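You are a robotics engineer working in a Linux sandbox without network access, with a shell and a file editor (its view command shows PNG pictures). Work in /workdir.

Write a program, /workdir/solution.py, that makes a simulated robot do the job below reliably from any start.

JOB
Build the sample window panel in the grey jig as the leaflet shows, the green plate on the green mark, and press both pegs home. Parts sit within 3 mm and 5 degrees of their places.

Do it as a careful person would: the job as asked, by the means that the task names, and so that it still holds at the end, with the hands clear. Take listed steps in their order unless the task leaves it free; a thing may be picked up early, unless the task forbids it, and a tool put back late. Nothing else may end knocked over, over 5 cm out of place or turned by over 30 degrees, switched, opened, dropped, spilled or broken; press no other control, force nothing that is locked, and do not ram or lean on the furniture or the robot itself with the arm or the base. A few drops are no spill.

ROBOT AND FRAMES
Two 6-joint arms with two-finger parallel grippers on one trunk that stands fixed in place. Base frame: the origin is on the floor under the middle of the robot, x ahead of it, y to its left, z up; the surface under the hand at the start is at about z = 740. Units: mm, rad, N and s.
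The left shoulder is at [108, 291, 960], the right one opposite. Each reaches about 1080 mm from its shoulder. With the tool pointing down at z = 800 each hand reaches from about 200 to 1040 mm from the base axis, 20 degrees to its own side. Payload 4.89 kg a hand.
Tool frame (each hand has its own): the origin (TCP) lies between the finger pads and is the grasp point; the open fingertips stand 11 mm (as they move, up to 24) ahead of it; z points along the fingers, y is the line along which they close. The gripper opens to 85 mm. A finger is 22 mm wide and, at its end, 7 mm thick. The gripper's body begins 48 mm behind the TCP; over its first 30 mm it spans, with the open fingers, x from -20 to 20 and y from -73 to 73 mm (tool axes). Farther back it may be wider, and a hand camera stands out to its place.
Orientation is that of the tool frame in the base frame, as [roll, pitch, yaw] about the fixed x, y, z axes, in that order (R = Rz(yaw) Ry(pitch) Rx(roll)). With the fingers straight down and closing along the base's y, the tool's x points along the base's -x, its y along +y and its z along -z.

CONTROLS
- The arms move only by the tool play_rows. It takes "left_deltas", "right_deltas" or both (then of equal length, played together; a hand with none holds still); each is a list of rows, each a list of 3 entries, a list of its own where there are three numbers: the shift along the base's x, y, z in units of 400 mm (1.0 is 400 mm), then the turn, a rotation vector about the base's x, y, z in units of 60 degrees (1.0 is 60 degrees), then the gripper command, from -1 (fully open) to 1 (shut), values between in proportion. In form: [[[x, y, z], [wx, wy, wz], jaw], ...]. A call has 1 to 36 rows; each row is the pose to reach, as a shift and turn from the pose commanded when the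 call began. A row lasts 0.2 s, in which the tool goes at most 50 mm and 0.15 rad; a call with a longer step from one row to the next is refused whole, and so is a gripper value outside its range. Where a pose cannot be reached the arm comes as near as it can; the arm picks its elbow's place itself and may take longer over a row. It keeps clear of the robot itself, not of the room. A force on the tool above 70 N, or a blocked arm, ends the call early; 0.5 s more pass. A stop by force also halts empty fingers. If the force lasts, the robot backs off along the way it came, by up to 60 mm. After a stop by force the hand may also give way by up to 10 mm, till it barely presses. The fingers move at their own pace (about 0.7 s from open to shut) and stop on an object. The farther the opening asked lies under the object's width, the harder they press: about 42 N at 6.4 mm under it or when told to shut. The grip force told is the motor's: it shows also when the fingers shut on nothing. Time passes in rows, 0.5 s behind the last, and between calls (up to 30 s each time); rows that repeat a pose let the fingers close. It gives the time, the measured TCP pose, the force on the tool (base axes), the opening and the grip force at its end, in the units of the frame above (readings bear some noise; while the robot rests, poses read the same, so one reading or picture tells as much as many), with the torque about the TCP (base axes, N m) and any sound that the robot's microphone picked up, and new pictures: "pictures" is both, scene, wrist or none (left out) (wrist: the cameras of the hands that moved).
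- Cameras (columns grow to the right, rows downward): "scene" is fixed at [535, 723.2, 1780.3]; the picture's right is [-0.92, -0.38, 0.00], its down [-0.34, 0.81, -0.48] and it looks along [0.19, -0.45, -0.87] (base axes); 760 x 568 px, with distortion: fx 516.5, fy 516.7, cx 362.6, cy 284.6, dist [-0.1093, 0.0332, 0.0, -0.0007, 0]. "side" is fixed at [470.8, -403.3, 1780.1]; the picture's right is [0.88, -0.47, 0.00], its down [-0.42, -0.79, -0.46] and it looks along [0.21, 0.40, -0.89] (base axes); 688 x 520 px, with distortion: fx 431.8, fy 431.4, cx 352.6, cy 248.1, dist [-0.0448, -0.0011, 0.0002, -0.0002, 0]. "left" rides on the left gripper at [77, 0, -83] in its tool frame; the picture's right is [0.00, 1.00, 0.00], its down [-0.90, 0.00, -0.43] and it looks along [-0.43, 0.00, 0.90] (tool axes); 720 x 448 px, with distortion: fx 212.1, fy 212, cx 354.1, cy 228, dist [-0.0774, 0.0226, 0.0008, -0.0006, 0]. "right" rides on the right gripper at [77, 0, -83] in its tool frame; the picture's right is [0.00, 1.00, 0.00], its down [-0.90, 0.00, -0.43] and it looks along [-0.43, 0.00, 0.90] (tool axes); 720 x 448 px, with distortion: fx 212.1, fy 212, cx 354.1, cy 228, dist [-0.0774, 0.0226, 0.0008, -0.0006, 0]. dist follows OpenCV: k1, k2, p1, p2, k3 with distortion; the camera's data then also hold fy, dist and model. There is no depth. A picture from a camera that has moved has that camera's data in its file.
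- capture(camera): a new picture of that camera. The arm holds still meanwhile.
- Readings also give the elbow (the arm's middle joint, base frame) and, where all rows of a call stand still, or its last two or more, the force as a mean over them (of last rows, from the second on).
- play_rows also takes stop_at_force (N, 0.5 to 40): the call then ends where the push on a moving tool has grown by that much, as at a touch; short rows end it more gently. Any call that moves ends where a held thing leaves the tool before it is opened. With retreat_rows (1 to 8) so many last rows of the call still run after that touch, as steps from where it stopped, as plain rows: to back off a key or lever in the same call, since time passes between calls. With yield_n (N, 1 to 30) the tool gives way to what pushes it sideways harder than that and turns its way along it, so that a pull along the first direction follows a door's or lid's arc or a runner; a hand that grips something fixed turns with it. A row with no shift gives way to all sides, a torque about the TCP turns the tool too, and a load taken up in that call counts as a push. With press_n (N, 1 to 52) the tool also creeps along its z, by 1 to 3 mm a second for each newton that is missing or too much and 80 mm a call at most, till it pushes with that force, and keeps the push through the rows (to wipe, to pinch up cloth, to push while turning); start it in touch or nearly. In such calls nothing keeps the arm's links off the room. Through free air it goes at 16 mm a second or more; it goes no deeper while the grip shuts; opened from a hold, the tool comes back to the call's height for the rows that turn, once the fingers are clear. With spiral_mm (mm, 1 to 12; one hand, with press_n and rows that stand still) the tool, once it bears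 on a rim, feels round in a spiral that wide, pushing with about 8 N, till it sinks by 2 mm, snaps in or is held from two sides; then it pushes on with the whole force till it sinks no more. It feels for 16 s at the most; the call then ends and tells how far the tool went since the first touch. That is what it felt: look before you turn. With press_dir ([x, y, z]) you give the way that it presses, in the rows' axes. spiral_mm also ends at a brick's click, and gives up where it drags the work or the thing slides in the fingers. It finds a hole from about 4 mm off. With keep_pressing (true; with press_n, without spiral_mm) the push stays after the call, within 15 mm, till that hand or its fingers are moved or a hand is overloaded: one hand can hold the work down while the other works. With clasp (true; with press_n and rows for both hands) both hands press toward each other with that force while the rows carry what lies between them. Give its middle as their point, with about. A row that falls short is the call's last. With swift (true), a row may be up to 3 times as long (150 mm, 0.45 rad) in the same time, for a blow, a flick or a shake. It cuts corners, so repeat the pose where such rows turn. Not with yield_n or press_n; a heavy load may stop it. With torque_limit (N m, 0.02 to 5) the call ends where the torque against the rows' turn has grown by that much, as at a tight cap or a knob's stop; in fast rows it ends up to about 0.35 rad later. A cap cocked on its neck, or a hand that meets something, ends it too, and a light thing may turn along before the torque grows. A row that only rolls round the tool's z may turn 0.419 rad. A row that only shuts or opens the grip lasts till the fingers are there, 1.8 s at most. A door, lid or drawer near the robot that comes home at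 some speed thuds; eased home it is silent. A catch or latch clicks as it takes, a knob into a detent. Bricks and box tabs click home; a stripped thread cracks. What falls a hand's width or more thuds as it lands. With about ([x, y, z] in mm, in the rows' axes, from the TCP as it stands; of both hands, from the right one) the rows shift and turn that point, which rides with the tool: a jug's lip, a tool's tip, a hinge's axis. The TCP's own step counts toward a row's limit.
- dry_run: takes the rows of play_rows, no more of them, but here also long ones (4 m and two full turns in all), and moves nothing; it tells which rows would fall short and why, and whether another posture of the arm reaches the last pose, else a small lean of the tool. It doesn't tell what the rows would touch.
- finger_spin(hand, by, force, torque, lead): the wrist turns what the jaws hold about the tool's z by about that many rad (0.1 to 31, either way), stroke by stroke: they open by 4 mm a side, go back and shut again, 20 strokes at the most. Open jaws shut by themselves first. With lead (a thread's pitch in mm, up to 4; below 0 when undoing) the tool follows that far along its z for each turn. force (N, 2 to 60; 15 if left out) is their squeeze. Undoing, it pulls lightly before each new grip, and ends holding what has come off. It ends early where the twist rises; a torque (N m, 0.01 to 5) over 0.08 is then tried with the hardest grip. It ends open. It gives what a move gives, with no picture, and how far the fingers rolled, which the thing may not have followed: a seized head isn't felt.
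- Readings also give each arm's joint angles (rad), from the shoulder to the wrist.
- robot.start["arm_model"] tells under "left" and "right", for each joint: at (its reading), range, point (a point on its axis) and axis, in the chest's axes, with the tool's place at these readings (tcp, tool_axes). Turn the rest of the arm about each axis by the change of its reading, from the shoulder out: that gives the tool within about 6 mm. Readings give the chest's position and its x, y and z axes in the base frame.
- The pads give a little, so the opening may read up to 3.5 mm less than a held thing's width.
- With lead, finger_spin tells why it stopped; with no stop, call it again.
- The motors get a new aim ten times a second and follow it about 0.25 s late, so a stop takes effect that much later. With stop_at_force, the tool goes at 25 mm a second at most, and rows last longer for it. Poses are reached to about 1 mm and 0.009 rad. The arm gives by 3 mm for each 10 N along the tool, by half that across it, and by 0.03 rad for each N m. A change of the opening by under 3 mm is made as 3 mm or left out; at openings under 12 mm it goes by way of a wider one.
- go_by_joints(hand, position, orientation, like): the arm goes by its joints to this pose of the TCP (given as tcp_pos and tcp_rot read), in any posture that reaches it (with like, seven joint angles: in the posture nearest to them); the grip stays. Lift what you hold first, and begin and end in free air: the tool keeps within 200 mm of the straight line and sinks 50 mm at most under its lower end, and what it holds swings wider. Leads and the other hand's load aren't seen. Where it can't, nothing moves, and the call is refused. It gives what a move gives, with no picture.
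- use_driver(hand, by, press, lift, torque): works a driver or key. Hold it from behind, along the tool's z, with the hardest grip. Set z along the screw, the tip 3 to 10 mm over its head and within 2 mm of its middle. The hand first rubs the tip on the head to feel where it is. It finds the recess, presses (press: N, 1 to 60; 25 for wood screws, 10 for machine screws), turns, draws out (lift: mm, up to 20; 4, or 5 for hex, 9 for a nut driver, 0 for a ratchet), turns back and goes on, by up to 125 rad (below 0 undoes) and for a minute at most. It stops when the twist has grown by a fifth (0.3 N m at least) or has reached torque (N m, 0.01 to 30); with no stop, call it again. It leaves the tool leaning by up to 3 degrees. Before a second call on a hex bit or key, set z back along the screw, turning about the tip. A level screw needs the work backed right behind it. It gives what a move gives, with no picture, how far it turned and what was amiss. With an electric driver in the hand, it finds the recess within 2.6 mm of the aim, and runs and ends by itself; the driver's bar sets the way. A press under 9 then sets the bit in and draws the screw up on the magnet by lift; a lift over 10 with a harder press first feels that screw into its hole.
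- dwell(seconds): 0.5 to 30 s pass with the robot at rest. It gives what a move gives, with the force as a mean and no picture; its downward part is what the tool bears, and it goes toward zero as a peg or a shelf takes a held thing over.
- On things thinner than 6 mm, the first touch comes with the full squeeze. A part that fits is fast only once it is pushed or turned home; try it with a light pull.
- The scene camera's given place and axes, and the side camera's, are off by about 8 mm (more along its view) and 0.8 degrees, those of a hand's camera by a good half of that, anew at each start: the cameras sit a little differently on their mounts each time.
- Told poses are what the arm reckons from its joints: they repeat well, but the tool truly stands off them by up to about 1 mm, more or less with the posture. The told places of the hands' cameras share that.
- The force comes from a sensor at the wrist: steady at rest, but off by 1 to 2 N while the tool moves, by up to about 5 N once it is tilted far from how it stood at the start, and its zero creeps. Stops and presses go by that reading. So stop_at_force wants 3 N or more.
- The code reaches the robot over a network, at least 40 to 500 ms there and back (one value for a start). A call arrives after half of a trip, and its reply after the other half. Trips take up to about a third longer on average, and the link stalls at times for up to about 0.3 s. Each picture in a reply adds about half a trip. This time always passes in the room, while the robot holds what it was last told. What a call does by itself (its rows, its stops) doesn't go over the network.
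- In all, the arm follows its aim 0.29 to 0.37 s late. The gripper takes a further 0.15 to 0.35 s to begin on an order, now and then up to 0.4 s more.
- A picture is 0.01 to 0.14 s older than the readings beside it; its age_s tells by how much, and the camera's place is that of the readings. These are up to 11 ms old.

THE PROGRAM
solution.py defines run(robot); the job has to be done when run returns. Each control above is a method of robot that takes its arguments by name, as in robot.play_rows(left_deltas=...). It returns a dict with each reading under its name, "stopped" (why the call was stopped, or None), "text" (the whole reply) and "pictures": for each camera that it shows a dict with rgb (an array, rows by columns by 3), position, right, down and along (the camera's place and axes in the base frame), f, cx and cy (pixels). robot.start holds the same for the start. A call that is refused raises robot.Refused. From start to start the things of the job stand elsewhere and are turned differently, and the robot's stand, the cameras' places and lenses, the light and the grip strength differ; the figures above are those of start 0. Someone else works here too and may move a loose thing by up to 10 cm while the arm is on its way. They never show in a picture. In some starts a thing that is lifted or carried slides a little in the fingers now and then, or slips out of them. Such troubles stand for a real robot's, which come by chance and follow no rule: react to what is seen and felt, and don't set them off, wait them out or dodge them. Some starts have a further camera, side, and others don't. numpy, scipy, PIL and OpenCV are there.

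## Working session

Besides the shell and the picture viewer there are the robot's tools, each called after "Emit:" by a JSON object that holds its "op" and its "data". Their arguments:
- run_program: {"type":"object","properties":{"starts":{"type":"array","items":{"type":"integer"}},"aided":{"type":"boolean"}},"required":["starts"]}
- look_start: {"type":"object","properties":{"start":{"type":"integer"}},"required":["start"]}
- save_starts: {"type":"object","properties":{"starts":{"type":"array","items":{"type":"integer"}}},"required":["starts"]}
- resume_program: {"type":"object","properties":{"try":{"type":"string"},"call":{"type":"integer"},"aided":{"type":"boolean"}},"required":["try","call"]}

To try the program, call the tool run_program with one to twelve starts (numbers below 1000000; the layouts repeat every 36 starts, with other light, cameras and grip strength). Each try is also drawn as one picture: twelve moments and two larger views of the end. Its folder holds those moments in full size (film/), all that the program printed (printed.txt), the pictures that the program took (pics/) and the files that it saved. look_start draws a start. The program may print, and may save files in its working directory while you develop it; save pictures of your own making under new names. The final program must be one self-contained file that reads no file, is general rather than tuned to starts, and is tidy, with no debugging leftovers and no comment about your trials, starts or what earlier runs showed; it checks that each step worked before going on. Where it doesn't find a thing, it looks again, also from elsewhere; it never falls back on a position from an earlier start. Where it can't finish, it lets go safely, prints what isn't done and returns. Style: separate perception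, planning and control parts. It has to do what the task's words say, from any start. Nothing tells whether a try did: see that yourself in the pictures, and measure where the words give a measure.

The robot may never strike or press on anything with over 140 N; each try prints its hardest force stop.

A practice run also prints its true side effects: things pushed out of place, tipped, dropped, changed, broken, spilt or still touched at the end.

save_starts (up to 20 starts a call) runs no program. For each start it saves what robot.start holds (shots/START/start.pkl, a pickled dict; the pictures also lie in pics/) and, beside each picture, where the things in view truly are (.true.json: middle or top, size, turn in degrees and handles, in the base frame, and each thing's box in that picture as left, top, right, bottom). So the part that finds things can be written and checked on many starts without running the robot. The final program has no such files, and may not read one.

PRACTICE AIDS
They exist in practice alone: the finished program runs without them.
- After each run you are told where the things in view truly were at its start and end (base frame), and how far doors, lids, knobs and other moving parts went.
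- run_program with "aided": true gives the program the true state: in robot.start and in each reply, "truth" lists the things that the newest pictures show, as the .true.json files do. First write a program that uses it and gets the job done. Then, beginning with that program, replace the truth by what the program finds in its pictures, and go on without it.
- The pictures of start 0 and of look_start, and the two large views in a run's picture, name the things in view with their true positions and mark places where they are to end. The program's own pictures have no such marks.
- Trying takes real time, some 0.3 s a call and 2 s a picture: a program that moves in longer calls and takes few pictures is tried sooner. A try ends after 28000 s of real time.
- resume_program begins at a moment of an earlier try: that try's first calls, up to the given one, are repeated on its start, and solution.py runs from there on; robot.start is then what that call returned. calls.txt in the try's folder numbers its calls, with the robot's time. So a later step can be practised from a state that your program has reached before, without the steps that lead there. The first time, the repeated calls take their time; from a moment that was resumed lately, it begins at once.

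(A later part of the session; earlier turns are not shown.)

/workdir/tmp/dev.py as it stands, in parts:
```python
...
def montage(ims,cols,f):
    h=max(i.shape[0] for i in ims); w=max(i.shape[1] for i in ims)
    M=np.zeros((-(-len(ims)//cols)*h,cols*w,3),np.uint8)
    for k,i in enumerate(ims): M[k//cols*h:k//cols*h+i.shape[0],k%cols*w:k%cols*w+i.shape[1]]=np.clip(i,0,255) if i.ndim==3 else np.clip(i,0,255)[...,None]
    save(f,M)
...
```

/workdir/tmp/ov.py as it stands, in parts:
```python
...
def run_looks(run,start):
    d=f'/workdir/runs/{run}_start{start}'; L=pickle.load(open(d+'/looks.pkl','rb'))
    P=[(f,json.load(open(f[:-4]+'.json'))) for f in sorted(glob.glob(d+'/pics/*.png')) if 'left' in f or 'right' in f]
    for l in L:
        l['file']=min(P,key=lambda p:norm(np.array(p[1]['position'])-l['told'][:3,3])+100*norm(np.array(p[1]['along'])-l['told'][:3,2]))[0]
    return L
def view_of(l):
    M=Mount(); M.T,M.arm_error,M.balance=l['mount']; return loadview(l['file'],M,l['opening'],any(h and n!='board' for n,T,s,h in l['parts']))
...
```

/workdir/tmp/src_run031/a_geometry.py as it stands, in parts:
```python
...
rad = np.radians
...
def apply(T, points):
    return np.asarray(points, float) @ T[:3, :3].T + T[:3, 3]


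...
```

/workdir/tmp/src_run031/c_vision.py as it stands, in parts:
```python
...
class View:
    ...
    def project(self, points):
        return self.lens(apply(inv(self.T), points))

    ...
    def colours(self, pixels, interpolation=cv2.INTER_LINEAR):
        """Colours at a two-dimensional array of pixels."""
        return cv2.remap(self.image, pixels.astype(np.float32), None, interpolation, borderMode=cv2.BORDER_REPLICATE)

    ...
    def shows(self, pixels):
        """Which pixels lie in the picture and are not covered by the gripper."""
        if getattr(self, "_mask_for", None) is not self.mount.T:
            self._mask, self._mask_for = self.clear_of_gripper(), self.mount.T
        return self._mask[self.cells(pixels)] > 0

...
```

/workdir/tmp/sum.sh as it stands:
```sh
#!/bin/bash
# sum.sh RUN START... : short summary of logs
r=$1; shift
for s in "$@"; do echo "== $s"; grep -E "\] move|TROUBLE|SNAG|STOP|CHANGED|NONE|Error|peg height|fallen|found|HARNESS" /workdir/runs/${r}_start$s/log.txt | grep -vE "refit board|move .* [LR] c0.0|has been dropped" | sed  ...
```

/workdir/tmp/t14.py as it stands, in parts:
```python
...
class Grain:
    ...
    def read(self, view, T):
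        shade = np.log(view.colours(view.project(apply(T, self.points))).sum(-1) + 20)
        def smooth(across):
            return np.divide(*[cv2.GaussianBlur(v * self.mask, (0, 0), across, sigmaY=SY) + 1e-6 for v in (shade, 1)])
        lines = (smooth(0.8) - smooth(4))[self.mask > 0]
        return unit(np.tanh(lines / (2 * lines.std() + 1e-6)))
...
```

Emit:
{"op": "run_program", "data": {"starts": [19,25,29,34,9,1,2,6,10,13]}}

```text
start 19: the program ran to its end; ended at 2135 s after 794 calls; force stops 0; side effects: none; picture: runs/032_start19/film.png
truly, at the start (base frame, mm): sole plate middle [551.0, 554.0, 771.0], turned 176.0 degrees; head plate middle [571.0, 685.0, 771.0], turned 146.0 degrees; wall stud middle [903.0, 504.0, 771.0], turned 88.0 degrees; window trimmer middle [879.0, 211.0, 771.0], turned -95.0 degrees; insulation block middle [430.0, -327.0, 770.0], turned 53.0 degrees; wall stud middle [700.0, 468.0, 771.0], turned 170.0 degrees; window trimmer middle [904.0, 37.0, 771.0], turned -95.0 degrees; insulation block middle [894.0, -326.0, 770.0], turned 86.0 degrees; sheathing board middle [725.0, -170.0, 776.0], turned 0.0 degrees; oak peg middle [1044.0, 444.0, 749.0], turned 101.0 degrees; oak peg middle [879.0, 713.0, 749.0], turned 125.0 degrees
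truly, at the end (base frame, mm): sole plate middle [680.0, 321.0, 789.0], turned 180.0 degrees; head plate middle [680.0, -2.0, 789.0], turned 0.0 degrees; wall stud middle [761.0, 159.0, 789.0], turned 90.0 degrees; window trimmer middle [680.0, 84.0, 789.0], turned -180.0 degrees; insulation block middle [681.0, 277.0, 788.0], turned -90.0 degrees; wall stud middle [599.0, 160.0, 789.0], turned -90.0 degrees; window trimmer middle [680.0, 234.0, 789.0], turned -180.0 degrees; insulation block middle [681.0, 41.0, 788.0], turned 90.0 degrees; sheathing board middle [679.0, 161.0, 825.0], turned -90.0 degrees; oak peg middle [1172.0, 482.0, 731.0], turned 39.0 degrees; oak peg middle [680.0, 321.0, 822.0], turned 125.0 degrees
Stopped: a peg was not found
Not in place: 1 x peg

start 25: the program ran to its end; ended at 1410 s after 622 calls; force stops 0; side effects: none; picture: runs/032_start25/film.png
truly, at the start (base frame, mm): sole plate middle [580.0, 493.0, 771.0], turned -173.0 degrees; head plate middle [754.0, 626.0, 771.0], turned 17.0 degrees; wall stud middle [640.0, 353.0, 771.0], turned -175.0 degrees; window trimmer middle [924.0, 154.0, 771.0], turned -118.0 degrees; insulation block middle [686.0, -460.0, 770.0], turned -27.0 degrees; wall stud middle [757.0, 423.0, 771.0], turned 0.0 degrees; window trimmer middle [906.0, -10.0, 771.0], turned -89.0 degrees; insulation block middle [852.0, -438.0, 770.0], turned 39.0 degrees; sheathing board middle [775.0, -220.0, 776.0], turned 0.0 degrees; oak peg middle [767.0, 512.0, 749.0], turned -6.0 degrees; oak peg middle [1028.0, 478.0, 749.0], turned 103.0 degrees
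truly, at the end (base frame, mm): sole plate middle [731.0, 271.0, 789.0], turned 180.0 degrees; head plate middle [730.0, -51.0, 789.0], turned 0.0 degrees; wall stud middle [811.0, 109.0, 789.0], turned 90.0 degrees; window trimmer middle [730.0, 34.0, 789.0], turned 180.0 degrees; insulation block middle [730.0, 227.0, 788.0], turned -90.0 degrees; wall stud middle [649.0, 109.0, 789.0], turned -90.0 degrees; window trimmer middle [730.0, 184.0, 789.0], turned 0.0 degrees; insulation block middle [731.0, -8.0, 788.0], turned 90.0 degrees; sheathing board middle [730.0, 110.0, 825.0], turned -90.0 degrees; oak peg middle [731.0, 271.0, 823.0], turned 61.0 degrees; oak peg middle [730.0, -51.0, 822.0], turned 109.0 degrees
The panel is built.

start 29: the program ran to its end; ended at 1357 s after 557 calls; force stops 0; side effects: none; picture: runs/032_start29/film.png
truly, at the start (base frame, mm): sole plate middle [712.0, 534.0, 771.0], turned -169.0 degrees; head plate middle [746.0, 683.0, 771.0], turned 13.0 degrees; wall stud middle [732.0, 355.0, 771.0], turned -1.0 degrees; window trimmer middle [932.0, 250.0, 771.0], turned -96.0 degrees; insulation block middle [765.0, -448.0, 770.0], turned -133.0 degrees; wall stud middle [637.0, 429.0, 771.0], turned 4.0 degrees; window trimmer middle [939.0, -3.0, 771.0], turned -98.0 degrees; insulation block middle [928.0, -388.0, 770.0], turned 87.0 degrees; sheathing board middle [775.0, -220.0, 776.0], turned 0.0 degrees; oak peg middle [952.0, 368.0, 749.0], turned 27.0 degrees; oak peg middle [967.0, 618.0, 749.0], turned 20.0 degrees
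truly, at the end (base frame, mm): sole plate middle [730.0, 271.0, 789.0], turned 180.0 degrees; head plate middle [731.0, -52.0, 789.0], turned 0.0 degrees; wall stud middle [811.0, 109.0, 789.0], turned 90.0 degrees; window trimmer middle [730.0, 184.0, 789.0], turned 180.0 degrees; insulation block middle [730.0, -9.0, 788.0], turned -90.0 degrees; wall stud middle [649.0, 110.0, 789.0], turned -90.0 degrees; window trimmer middle [730.0, 34.0, 789.0], turned 179.0 degrees; insulation block middle [729.0, 228.0, 788.0], turned -90.0 degrees; sheathing board middle [730.0, 110.0, 825.0], turned -90.0 degrees; oak peg middle [730.0, 271.0, 823.0], turned 3.0 degrees; oak peg middle [731.0, -52.0, 823.0], turned 45.0 degrees
The panel is built.

start 34: the program ran to its end; ended at 1446 s after 558 calls; force stops 0; side effects: none; picture: runs/032_start34/film.png
truly, at the start (base frame, mm): sole plate middle [751.0, 449.0, 771.0], turned -179.0 degrees; head plate middle [759.0, 546.0, 771.0], turned -175.0 degrees; wall stud middle [736.0, 306.0, 771.0], turned -3.0 degrees; window trimmer middle [921.0, 137.0, 771.0], turned 79.0 degrees; insulation block middle [541.0, -502.0, 770.0], turned -95.0 degrees; wall stud middle [730.0, 379.0, 771.0], turned 4.0 degrees; window trimmer middle [918.0, -81.0, 771.0], turned -114.0 degrees; insulation block middle [897.0, -463.0, 770.0], turned 105.0 degrees; sheathing board middle [775.0, -270.0, 776.0], turned 0.0 degrees; oak peg middle [1028.0, 365.0, 749.0], turned -105.0 degrees; oak peg middle [1064.0, 540.0, 749.0], turned 115.0 degrees
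truly, at the end (base frame, mm): 
The panel is built.

start 9: the program ran to its end; ended at 1098 s after 477 calls; force stops 0; side effects: none; picture: runs/032_start9/film.png
truly, at the start (base frame, mm): sole plate middle [1027.0, 392.0, 771.0], turned 119.0 degrees; head plate middle [607.0, 332.0, 771.0], turned -179.0 degrees; wall stud middle [666.0, 194.0, 771.0], turned -175.0 degrees; window trimmer middle [890.0, 72.0, 771.0], turned -78.0 degrees; insulation block middle [816.0, -629.0, 770.0], turned -100.0 degrees; wall stud middle [663.0, 274.0, 771.0], turned 0.0 degrees; window trimmer middle [865.0, -159.0, 771.0], turned -88.0 degrees; insulation block middle [658.0, -551.0, 770.0], turned -113.0 degrees; sheathing board middle [725.0, -370.0, 776.0], turned 0.0 degrees; oak peg middle [893.0, 269.0, 749.0], turned 17.0 degrees; oak peg middle [821.0, 360.0, 749.0], turned 110.0 degrees
truly, at the end (base frame, mm): sole plate middle [680.0, 120.0, 789.0], turned 180.0 degrees; head plate middle [680.0, -202.0, 789.0], turned 0.0 degrees; wall stud middle [761.0, -41.0, 789.0], turned 90.0 degrees; window trimmer middle [680.0, 34.0, 789.0], turned 180.0 degrees; insulation block middle [681.0, 78.0, 788.0], turned 90.0 degrees; wall stud middle [598.0, -41.0, 789.0], turned -90.0 degrees; window trimmer middle [680.0, -116.0, 789.0], turned 0.0 degrees; insulation block middle [680.0, -159.0, 788.0], turned -90.0 degrees; sheathing board middle [680.0, -41.0, 825.0], turned 90.0 degrees; oak peg middle [680.0, 120.0, 823.0], turned -49.0 degrees; oak peg middle [680.0, -202.0, 823.0], turned 67.0 degrees
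The panel is built.

start 1: the program ran to its end; ended at 1298 s after 597 calls; force stops 0; side effects: none; picture: runs/032_start1/film.png
truly, at the start (base frame, mm): sole plate middle [625.0, 500.0, 771.0], turned 179.0 degrees; head plate middle [601.0, 571.0, 771.0], turned 174.0 degrees; wall stud middle [547.0, 356.0, 771.0], turned 180.0 degrees; window trimmer middle [889.0, 428.0, 771.0], turned 86.0 degrees; insulation block middle [467.0, -416.0, 770.0], turned -115.0 degrees; wall stud middle [642.0, 432.0, 771.0], turned -177.0 degrees; window trimmer middle [832.0, 10.0, 771.0], turned -103.0 degrees; insulation block middle [645.0, -436.0, 770.0], turned -89.0 degrees; sheathing board middle [675.0, -220.0, 776.0], turned 0.0 degrees; oak peg middle [889.0, 606.0, 749.0], turned 46.0 degrees; oak peg middle [618.0, 676.0, 749.0], turned 35.0 degrees
truly, at the end (base frame, mm): sole plate middle [631.0, 271.0, 789.0], turned 180.0 degrees; head plate middle [631.0, -51.0, 789.0], turned 0.0 degrees; wall stud middle [549.0, 110.0, 789.0], turned -90.0 degrees; window trimmer middle [631.0, 35.0, 789.0], turned 0.0 degrees; insulation block middle [630.0, -8.0, 788.0], turned -90.0 degrees; wall stud middle [712.0, 110.0, 789.0], turned 90.0 degrees; window trimmer middle [631.0, 185.0, 789.0], turned -180.0 degrees; insulation block middle [631.0, 228.0, 788.0], turned 90.0 degrees; sheathing board middle [631.0, 109.0, 825.0], turned 90.0 degrees; oak peg middle [631.0, -51.0, 823.0], turned 63.0 degrees; oak peg middle [631.0, 271.0, 823.0], turned -76.0 degrees
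The panel is built.

start 2: the program ran to its end; ended at 1519 s after 691 calls; force stops 0; side effects: none; picture: runs/032_start2/film.png
truly, at the start (base frame, mm): sole plate middle [742.0, 447.0, 771.0], turned 176.0 degrees; head plate middle [750.0, 519.0, 771.0], turned 177.0 degrees; wall stud middle [1003.0, 462.0, 771.0], turned 71.0 degrees; window trimmer middle [920.0, 144.0, 771.0], turned -93.0 degrees; insulation block middle [697.0, -488.0, 770.0], turned 5.0 degrees; wall stud middle [739.0, 346.0, 771.0], turned 10.0 degrees; window trimmer middle [919.0, -37.0, 771.0], turned -91.0 degrees; insulation block middle [948.0, -471.0, 770.0], turned 118.0 degrees; sheathing board middle [775.0, -270.0, 776.0], turned 0.0 degrees; oak peg middle [665.0, 575.0, 749.0], turned 38.0 degrees; oak peg middle [772.0, 619.0, 749.0], turned -163.0 degrees
truly, at the end (base frame, mm): sole plate middle [730.0, 221.0, 789.0], turned 180.0 degrees; head plate middle [730.0, -102.0, 789.0], turned 0.0 degrees; wall stud middle [812.0, 59.0, 789.0], turned 90.0 degrees; window trimmer middle [731.0, 133.0, 789.0], turned -180.0 degrees; insulation block middle [730.0, 176.0, 788.0], turned 90.0 degrees; wall stud middle [649.0, 59.0, 789.0], turned -90.0 degrees; window trimmer middle [730.0, -16.0, 789.0], turned 0.0 degrees; insulation block middle [730.0, -59.0, 788.0], turned 90.0 degrees; sheathing board middle [730.0, 59.0, 825.0], turned 90.0 degrees; oak peg middle [730.0, 221.0, 823.0], turned -49.0 degrees; oak peg middle [730.0, -102.0, 822.0], turned 129.0 degrees
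The panel is built.

start 6: the program ran to its end; ended at 1421 s after 578 calls; force stops 0; side effects: none; picture: runs/032_start6/film.png
truly, at the start (base frame, mm): sole plate middle [563.0, 415.0, 771.0], turned -175.0 degrees; head plate middle [549.0, 559.0, 771.0], turned 31.0 degrees; wall stud middle [633.0, 257.0, 771.0], turned 2.0 degrees; window trimmer middle [843.0, 215.0, 771.0], turned -106.0 degrees; insulation block middle [440.0, -528.0, 770.0], turned -39.0 degrees; wall stud middle [619.0, 337.0, 771.0], turned -1.0 degrees; window trimmer middle [820.0, -87.0, 771.0], turned -65.0 degrees; insulation block middle [806.0, -494.0, 770.0], turned 77.0 degrees; sheathing board middle [675.0, -320.0, 776.0], turned 0.0 degrees; oak peg middle [942.0, 370.0, 749.0], turned -173.0 degrees; oak peg middle [838.0, 516.0, 749.0], turned 95.0 degrees; leaflet middle [994.0, 10.0, 923.0], turned -90.0 degrees
truly, at the end (base frame, mm): sole plate middle [631.0, 171.0, 789.0], turned -180.0 degrees; head plate middle [630.0, -151.0, 789.0], turned 0.0 degrees; wall stud middle [549.0, 10.0, 789.0], turned -90.0 degrees; window trimmer middle [630.0, 84.0, 789.0], turned -180.0 degrees; insulation block middle [630.0, 127.0, 788.0], turned 90.0 degrees; wall stud middle [712.0, 9.0, 789.0], turned 90.0 degrees; window trimmer middle [630.0, -65.0, 789.0], turned 0.0 degrees; insulation block middle [631.0, -109.0, 788.0], turned 90.0 degrees; sheathing board middle [631.0, 11.0, 825.0], turned 90.0 degrees; oak peg middle [630.0, -151.0, 823.0], turned 130.0 degrees; oak peg middle [631.0, 171.0, 823.0], turned 107.0 degrees
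The panel is built.

start 10: the program ran to its end; ended at 1112 s after 492 calls; force stops 0; side effects: none; picture: runs/032_start10/film.png
truly, at the start (base frame, mm): sole plate middle [645.0, 558.0, 771.0], turned -179.0 degrees; head plate middle [669.0, 653.0, 771.0], turned -173.0 degrees; wall stud middle [726.0, 401.0, 771.0], turned 174.0 degrees; window trimmer middle [928.0, 244.0, 771.0], turned -105.0 degrees; insulation block middle [586.0, -344.0, 770.0], turned 118.0 degrees; wall stud middle [755.0, 480.0, 771.0], turned 1.0 degrees; window trimmer middle [932.0, 45.0, 771.0], turned -104.0 degrees; insulation block middle [793.0, -323.0, 770.0], turned 82.0 degrees; sheathing board middle [775.0, -170.0, 776.0], turned 0.0 degrees; oak peg middle [956.0, 416.0, 749.0], turned 5.0 degrees; oak peg middle [886.0, 668.0, 749.0], turned -122.0 degrees
truly, at the end (base frame, mm): sole plate middle [730.0, 321.0, 789.0], turned -180.0 degrees; head plate middle [730.0, -1.0, 789.0], turned 0.0 degrees; wall stud middle [811.0, 159.0, 789.0], turned 90.0 degrees; window trimmer middle [730.0, 85.0, 789.0], turned 179.0 degrees; insulation block middle [731.0, 41.0, 788.0], turned 90.0 degrees; wall stud middle [649.0, 160.0, 789.0], turned -90.0 degrees; window trimmer middle [730.0, 234.0, 789.0], turned 180.0 degrees; insulation block middle [731.0, 277.0, 788.0], turned -90.0 degrees; sheathing board middle [729.0, 160.0, 825.0], turned -90.0 degrees; oak peg middle [730.0, 321.0, 823.0], turned -53.0 degrees; oak peg middle [730.0, -1.0, 823.0], turned -149.0 degrees
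The panel is built.

start 13: the program ran to its end; ended at 1204 s after 511 calls; force stops 0; side effects: none; picture: runs/032_start13/film.png
truly, at the start (base frame, mm): sole plate middle [636.0, 386.0, 771.0], turned 179.0 degrees; head plate middle [614.0, 523.0, 771.0], turned 27.0 degrees; wall stud middle [627.0, 213.0, 771.0], turned 1.0 degrees; window trimmer middle [825.0, 55.0, 771.0], turned -96.0 degrees; insulation block middle [397.0, -550.0, 770.0], turned 152.0 degrees; wall stud middle [615.0, 287.0, 771.0], turned -2.0 degrees; window trimmer middle [827.0, -124.0, 771.0], turned -62.0 degrees; insulation block middle [917.0, -499.0, 770.0], turned 2.0 degrees; sheathing board middle [675.0, -370.0, 776.0], turned 0.0 degrees; oak peg middle [958.0, 369.0, 749.0], turned -35.0 degrees; oak peg middle [937.0, 437.0, 749.0], turned -78.0 degrees
truly, at the end (base frame, mm): sole plate middle [631.0, 120.0, 789.0], turned 180.0 degrees; head plate middle [630.0, -201.0, 789.0], turned 0.0 degrees; wall stud middle [549.0, -40.0, 789.0], turned -90.0 degrees; window trimmer middle [630.0, 34.0, 789.0], turned 180.0 degrees; insulation block middle [632.0, 77.0, 788.0], turned -90.0 degrees; wall stud middle [712.0, -41.0, 789.0], turned 90.0 degrees; window trimmer middle [630.0, -116.0, 789.0], turned 0.0 degrees; insulation block middle [631.0, -158.0, 788.0], turned 90.0 degrees; sheathing board middle [630.0, -40.0, 825.0], turned 90.0 degrees; oak peg middle [631.0, 120.0, 823.0], turned -111.0 degrees; oak peg middle [630.0, -201.0, 822.0], turned -114.0 degrees
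The panel is built.
```

```bash
cd /workdir && tmp/sum.sh 032 19 34 | cut -c1-120
```

```text
== 19
[87] watch 1.7 1.7 [ 0.8 0.2 0.1 -16.6] [ 0.8 0.2 0. -23. ] CHANGED
[101] watch 1.8 1.8 [-0.8 0.1 -2.7 30.6] [-0.9 1.1 1.4 33. ] CHANGED
[111] SNAG the stud met no wall
[113] watch 1.9 1.9 [ 1.5 -0.3 1. -28.6] [ 1.5 0.1 0.6 -32.6] CHANGED
[218] move trimmer R c10.1 (s-36 p24 r0 d16) [904.7 38.5 771.0 0.0 0.0 84.8]
[220] TROUBLE the trimmer has been moved
[240] move trimmer L c1.0 (s0 p0 r0 d28) [891.7 107.2 771.0 0.0 0.0 85.0]
[308] watch 1.8 1.8 [ 3.6 0.2 -1.5 -0.5] [ 3.6 0.3 -3.9 10.2] CHANGED
[369] watch 1.9 1.9 [2.2 1.3 1. 6.7] [2.2 2. 0.1 6.6] CHANGED
[386] move peg L* c0.1 (s-14 p10 r-0 d20) [877.1 713.6 748.4 -0.0 10.0 -161.1]
[394] HARNESS DROP 2 17 [445.2 160.1 863.3 0.0 10.1 119.8]
[439] peg height -0.5
[441] move peg L* c2.0 (s-19 p-14 r0 d16) [1042.9 445.3 748.4 0.0 10.0 149.9]
[447] HARNESS DROP 2 3 [1009.3 438.5 923.4 0.0 10.0 149.9]
[462] fallen peg 183 [0.5 0.5 0.5 0.5 0.5 0.4] [1035.9 399.0 786.4 -1.2 -16.3 178.7]
[478] TROUBLE a peg was not found
[491] TROUBLE no hand can take the peg
[505] fallen peg 98 [0.7 0.6 0.6 0.6 0.6 0.6] [1123.0 419.9 788.2 -5.9 46.8 32.4]
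[521] TROUBLE a peg was not found
[537] fallen peg 167 [0.4 0.4 0.4 0.4 0.4 0.4] [990.9 395.1 782.2 3.6 -18.9 172.6]
[553] TROUBLE a peg was not found
[569] fallen peg 191 [0.5 0.5 0.5 0.5 0.5 0.5] [1119.4 389.5 762.5 -3.0 8.0 -0.0]
[585] TROUBLE a peg was not found
[601] fallen peg 146 [0.7 0.6 0.6 0.6 0.5 0.5] [977.4 386.9 767.8 -10.5 14.7 -1.1]
[601] TROUBLE no hand can take the peg
[617] fallen peg 139 [0.5 0.4 0.4 0.3 0.3 0.3] [687.9 317.6 838.5 0.7 17.1 -94.5]
[633] TROUBLE a peg was not found
[649] fallen peg 161 [0.5 0.5 0.5 0.5 0.4 0.4] [1136.5 393.7 765.3 3.5 32.1 10.9]
[665] TROUBLE a peg was not found
[681] fallen peg 147 [0.7 0.6 0.6 0.6 0.6 0.5] [998.1 391.1 780.1 29.3 -19.4 159.2]
[697] TROUBLE a peg was not found
[713] fallen peg 163 [0.4 0.4 0.4 0.4 0.4 0.4] [993.8 399.3 778.8 -15.0 11.8 -5.5]
[729] TROUBLE a peg was not found
[745] fallen peg 172 [0.5 0.5 0.5 0.5 0.5 0.5] [1117.2 403.9 779.6 -32.4 42.2 -21.3]
[761] TROUBLE a peg was not found
[777] fallen peg 147 [0.6 0.6 0.6 0.6 0.6 0.5] [981.1 392.2 780.7 -3.2 -23.3 19.9]
[793] TROUBLE a peg was not found
== 34
[44] HARNESS DROP 2 6 [730.8 219.2 874.8 0.0 -0.0 -179.9]
[57] fallen sole plate 0.8 [744.2 141.3 776.5 -88.8 0.1 -178.1]
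[57] found sole plate [744.2 141.3 776.5 -88.7 0.1 -178.0]
[59] move sole plate L* c5.7 (s0 p-34 r-90 d32) [740.9 141.4 777.8 -89.1 0.2 -178.0]
[72] move sole plate R* c5.7 (s0 p-34 r0 d28) [496.4 177.7 858.8 -130.7 -89.8 -142.9]
[142] watch 1.8 1.8 [ 0.1 -0. 1.1 13.1] [ 0.1 -0. 1.1 13.1] CHANGED
[226] move trimmer R c1.3 (s0 p8 r0 d28) [919.4 -81.7 771.3 0.0 0.0 66.6]
[262] move trimmer L c1.3 (s0 p-8 r0 d28) [921.2 135.9 771.3 0.0 0.0 78.5]
[270] HARNESS DROP 2 7 [791.6 135.3 874.5 0.2 -1.6 26.1]
[283] fallen trimmer 0.8 [913.5 262.7 758.6 -92.5 0.2 87.7]
[283] found trimmer [913.5 262.7 758.6 -92.5 0.2 87.7]
[286] move trimmer L* c5.7 (s0 p-34 r-90 d32) [912.4 265.0 760.1 -91.1 -0.2 87.8]
[299] move trimmer L* c10.1 (s36 p-45 r0 d28) [494.3 55.6 807.6 152.0 -88.8 28.0]
[390] watch 1.7 1.7 [ 3. 0.8 -2.2 4. ] [ 3. 0.8 -2.2 4. ] CHANGED
[399] move insulation block R c1.3 (s-18 p0 r0 d11) [899.5 -463.9 770.3 0.0 0.0 15.3]
[452] watch 1.8 1.8 [-1.9 -0.4 2.4 9.4] [-1.9 0.1 0.7 -1.4] CHANGED
[468] move peg L* c2.0 (s-19 p-14 r0 d16) [1027.3 363.6 748.7 0.0 10.0 -154.5]
[510] peg height 0.7
[513] move peg L* c2.9 (s-21 p-25 r0 d15) [1062.6 540.3 748.7 0.0 10.0 151.2]
[557] peg height 0.2
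```

View /workdir/runs/032_start34/film.png

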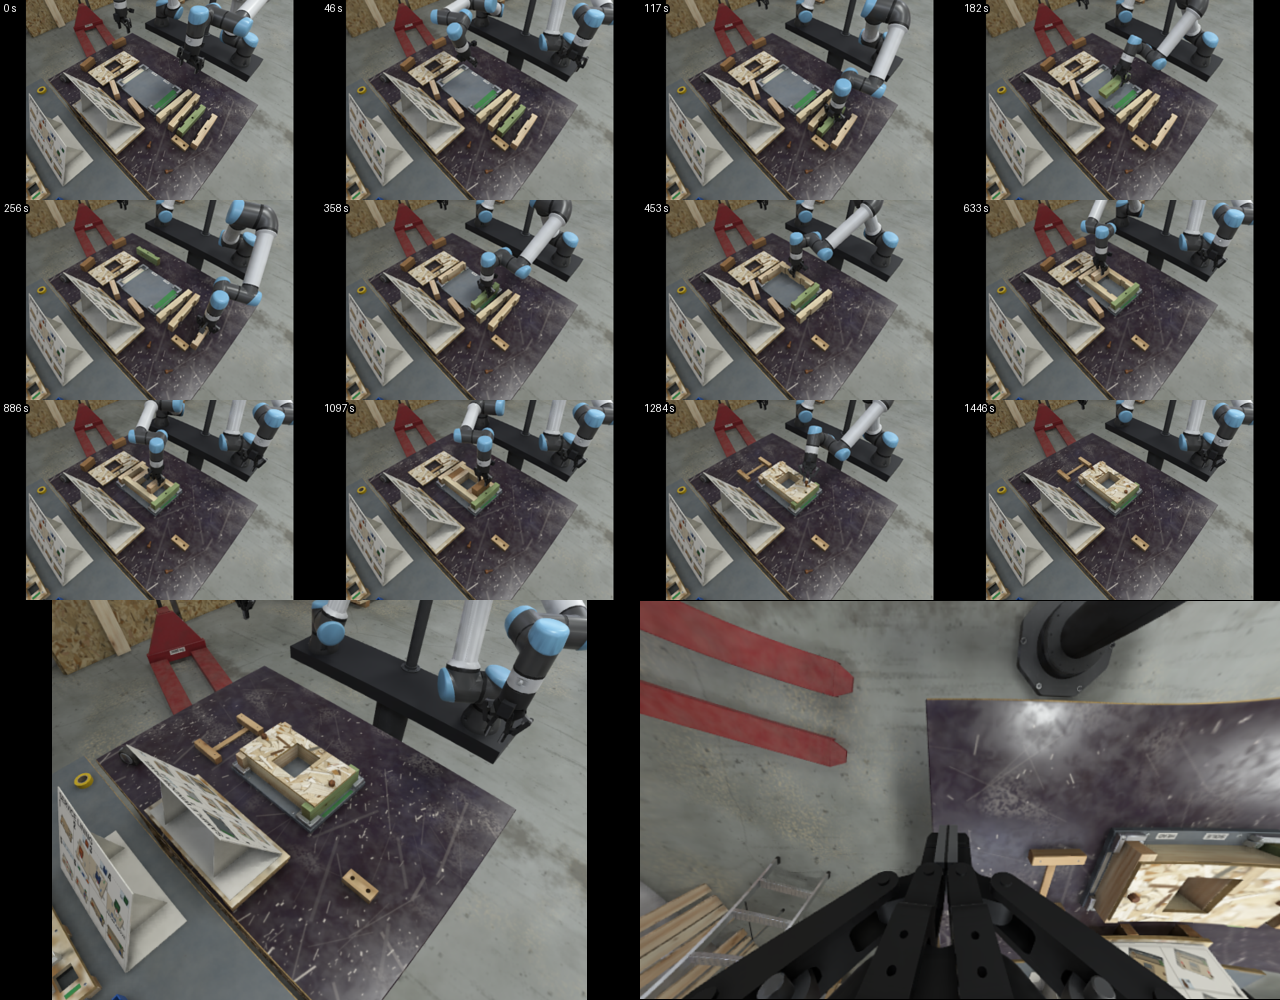

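```bash
cd /workdir && ls; ls *.png tmp/*leaf* 2>/dev/null; cd tmp && cat > t58.py <<'EOF'
__name__='x'; exec(open('ov.py').read())
# rectify the leaflet from the best logged view
best=[]
for run,s in (('032','9'),('032','10'),('032','25'),('032','13'),('032','6')):
    L=run_looks(run,s)
    for l in L[8:]:
        v=view_of(l); J=l['jig']
        u,w=np.meshgrid(np.linspace(216,-216,864),np.linspace(370,0,740))
        P=apply(J,np.stack([275+w*np.sin(rad(35)),u,35+w*np.cos(rad(35))],-1).reshape(-1,3)).reshape(*u.shape,3)
        px=v.project(P[::20,::20]); sh=v.shows(px)
        area=np.abs(np.cross(px[1:,1:]-px[:-1,1:],px[1:,1:]-px[1:,:-1]))*sh[1:,1:]
        best.append((np.sqrt(area[:20]).sum(),v,P))
best.sort(key=lambda b:-b[0])
montage([b[1].colours(b[1].project(b[2]),cv2.INTER_CUBIC) for b in best[:2]],2,'a.png')
EOF
python3 t58.py 2>&1 | tail -3
```

```text
build.sh
pics
runs
shots
solution.py
src
start0
tmp
```

View /workdir/tmp/a.png

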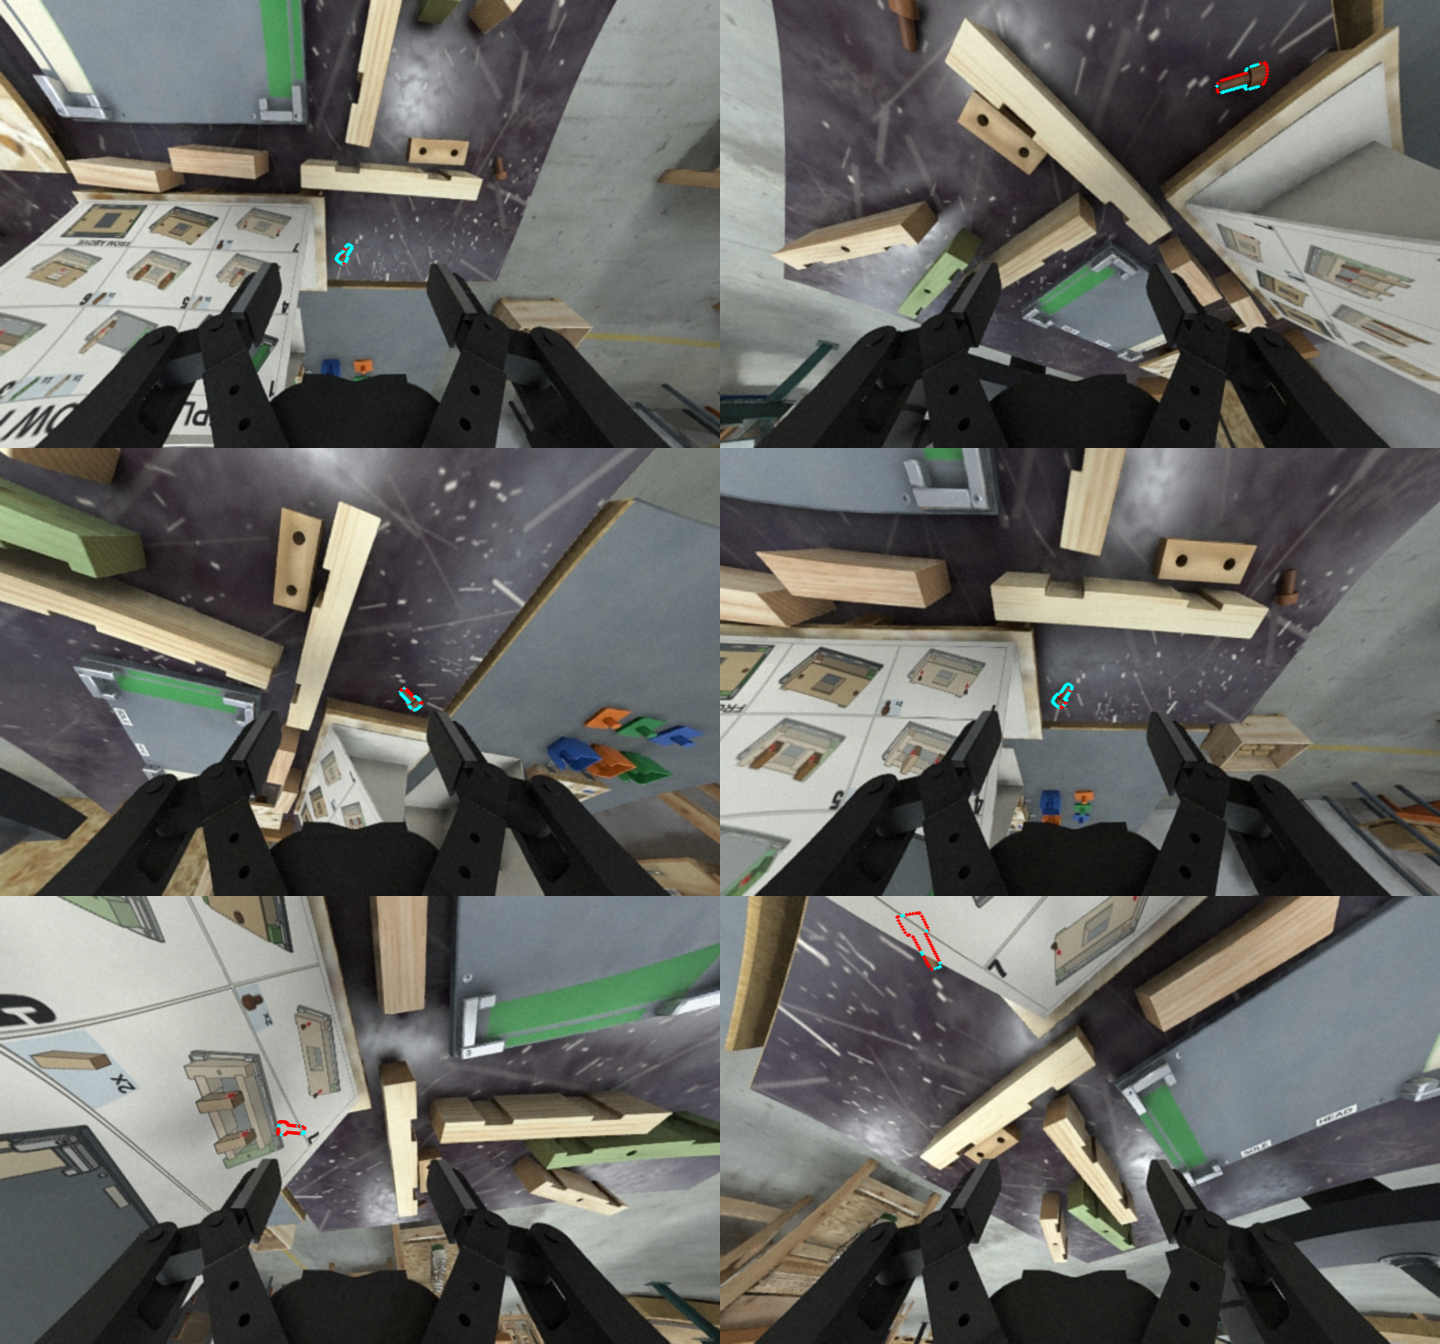

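```bash
cd /workdir && ls -la tmp/a.png; cd tmp; sed -i "s/'a.png')/'leaf.png')/" t58.py; python3 t58.py; ls -la leaf.png
```

```text
-rw-r--r-- 1 agent agent 2816173 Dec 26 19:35 tmp/a.png
ls: cannot access 'leaf.png': No such file or directory
```

```bash
cd /workdir/tmp && cat > t58.py <<'EOF'
__name__='x'; exec(open('ov.py').read())
best=[]
u,w=np.meshgrid(np.linspace(216,-216,864),np.linspace(370,0,740))
Q=np.stack([275+w*np.sin(rad(35)),u,35+w*np.cos(rad(35))],-1)
for run,s in (('032','19'),('031','19'),('032','13')):
    for l in run_looks(run,s)[8:]:
        v=view_of(l); P=apply(l['jig'],Q[::20,::20].reshape(-1,3)).reshape(*Q[::20,::20].shape)
        px=v.project(P); sh=v.shows(px); a,b=px[1:,1:]-px[:-1,1:],px[1:,1:]-px[1:,:-1]
        area=np.abs(a[...,0]*b[...,1]-a[...,1]*b[...,0])*sh[1:,1:]
        best.append((np.sqrt(area[2:20]).sum(),l))
best.sort(key=lambda b:-b[0]); ims=[]
for _,l in best[:2]:
    v=view_of(l); ims.append(v.colours(v.project(apply(l['jig'],Q.reshape(-1,3)).reshape(Q.shape)),cv2.INTER_CUBIC))
montage(ims,2,'leaf.png')
EOF
python3 t58.py; ls -la leaf.png
```

```text
-rw-r--r-- 1 agent agent 1358944 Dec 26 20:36 leaf.png
```

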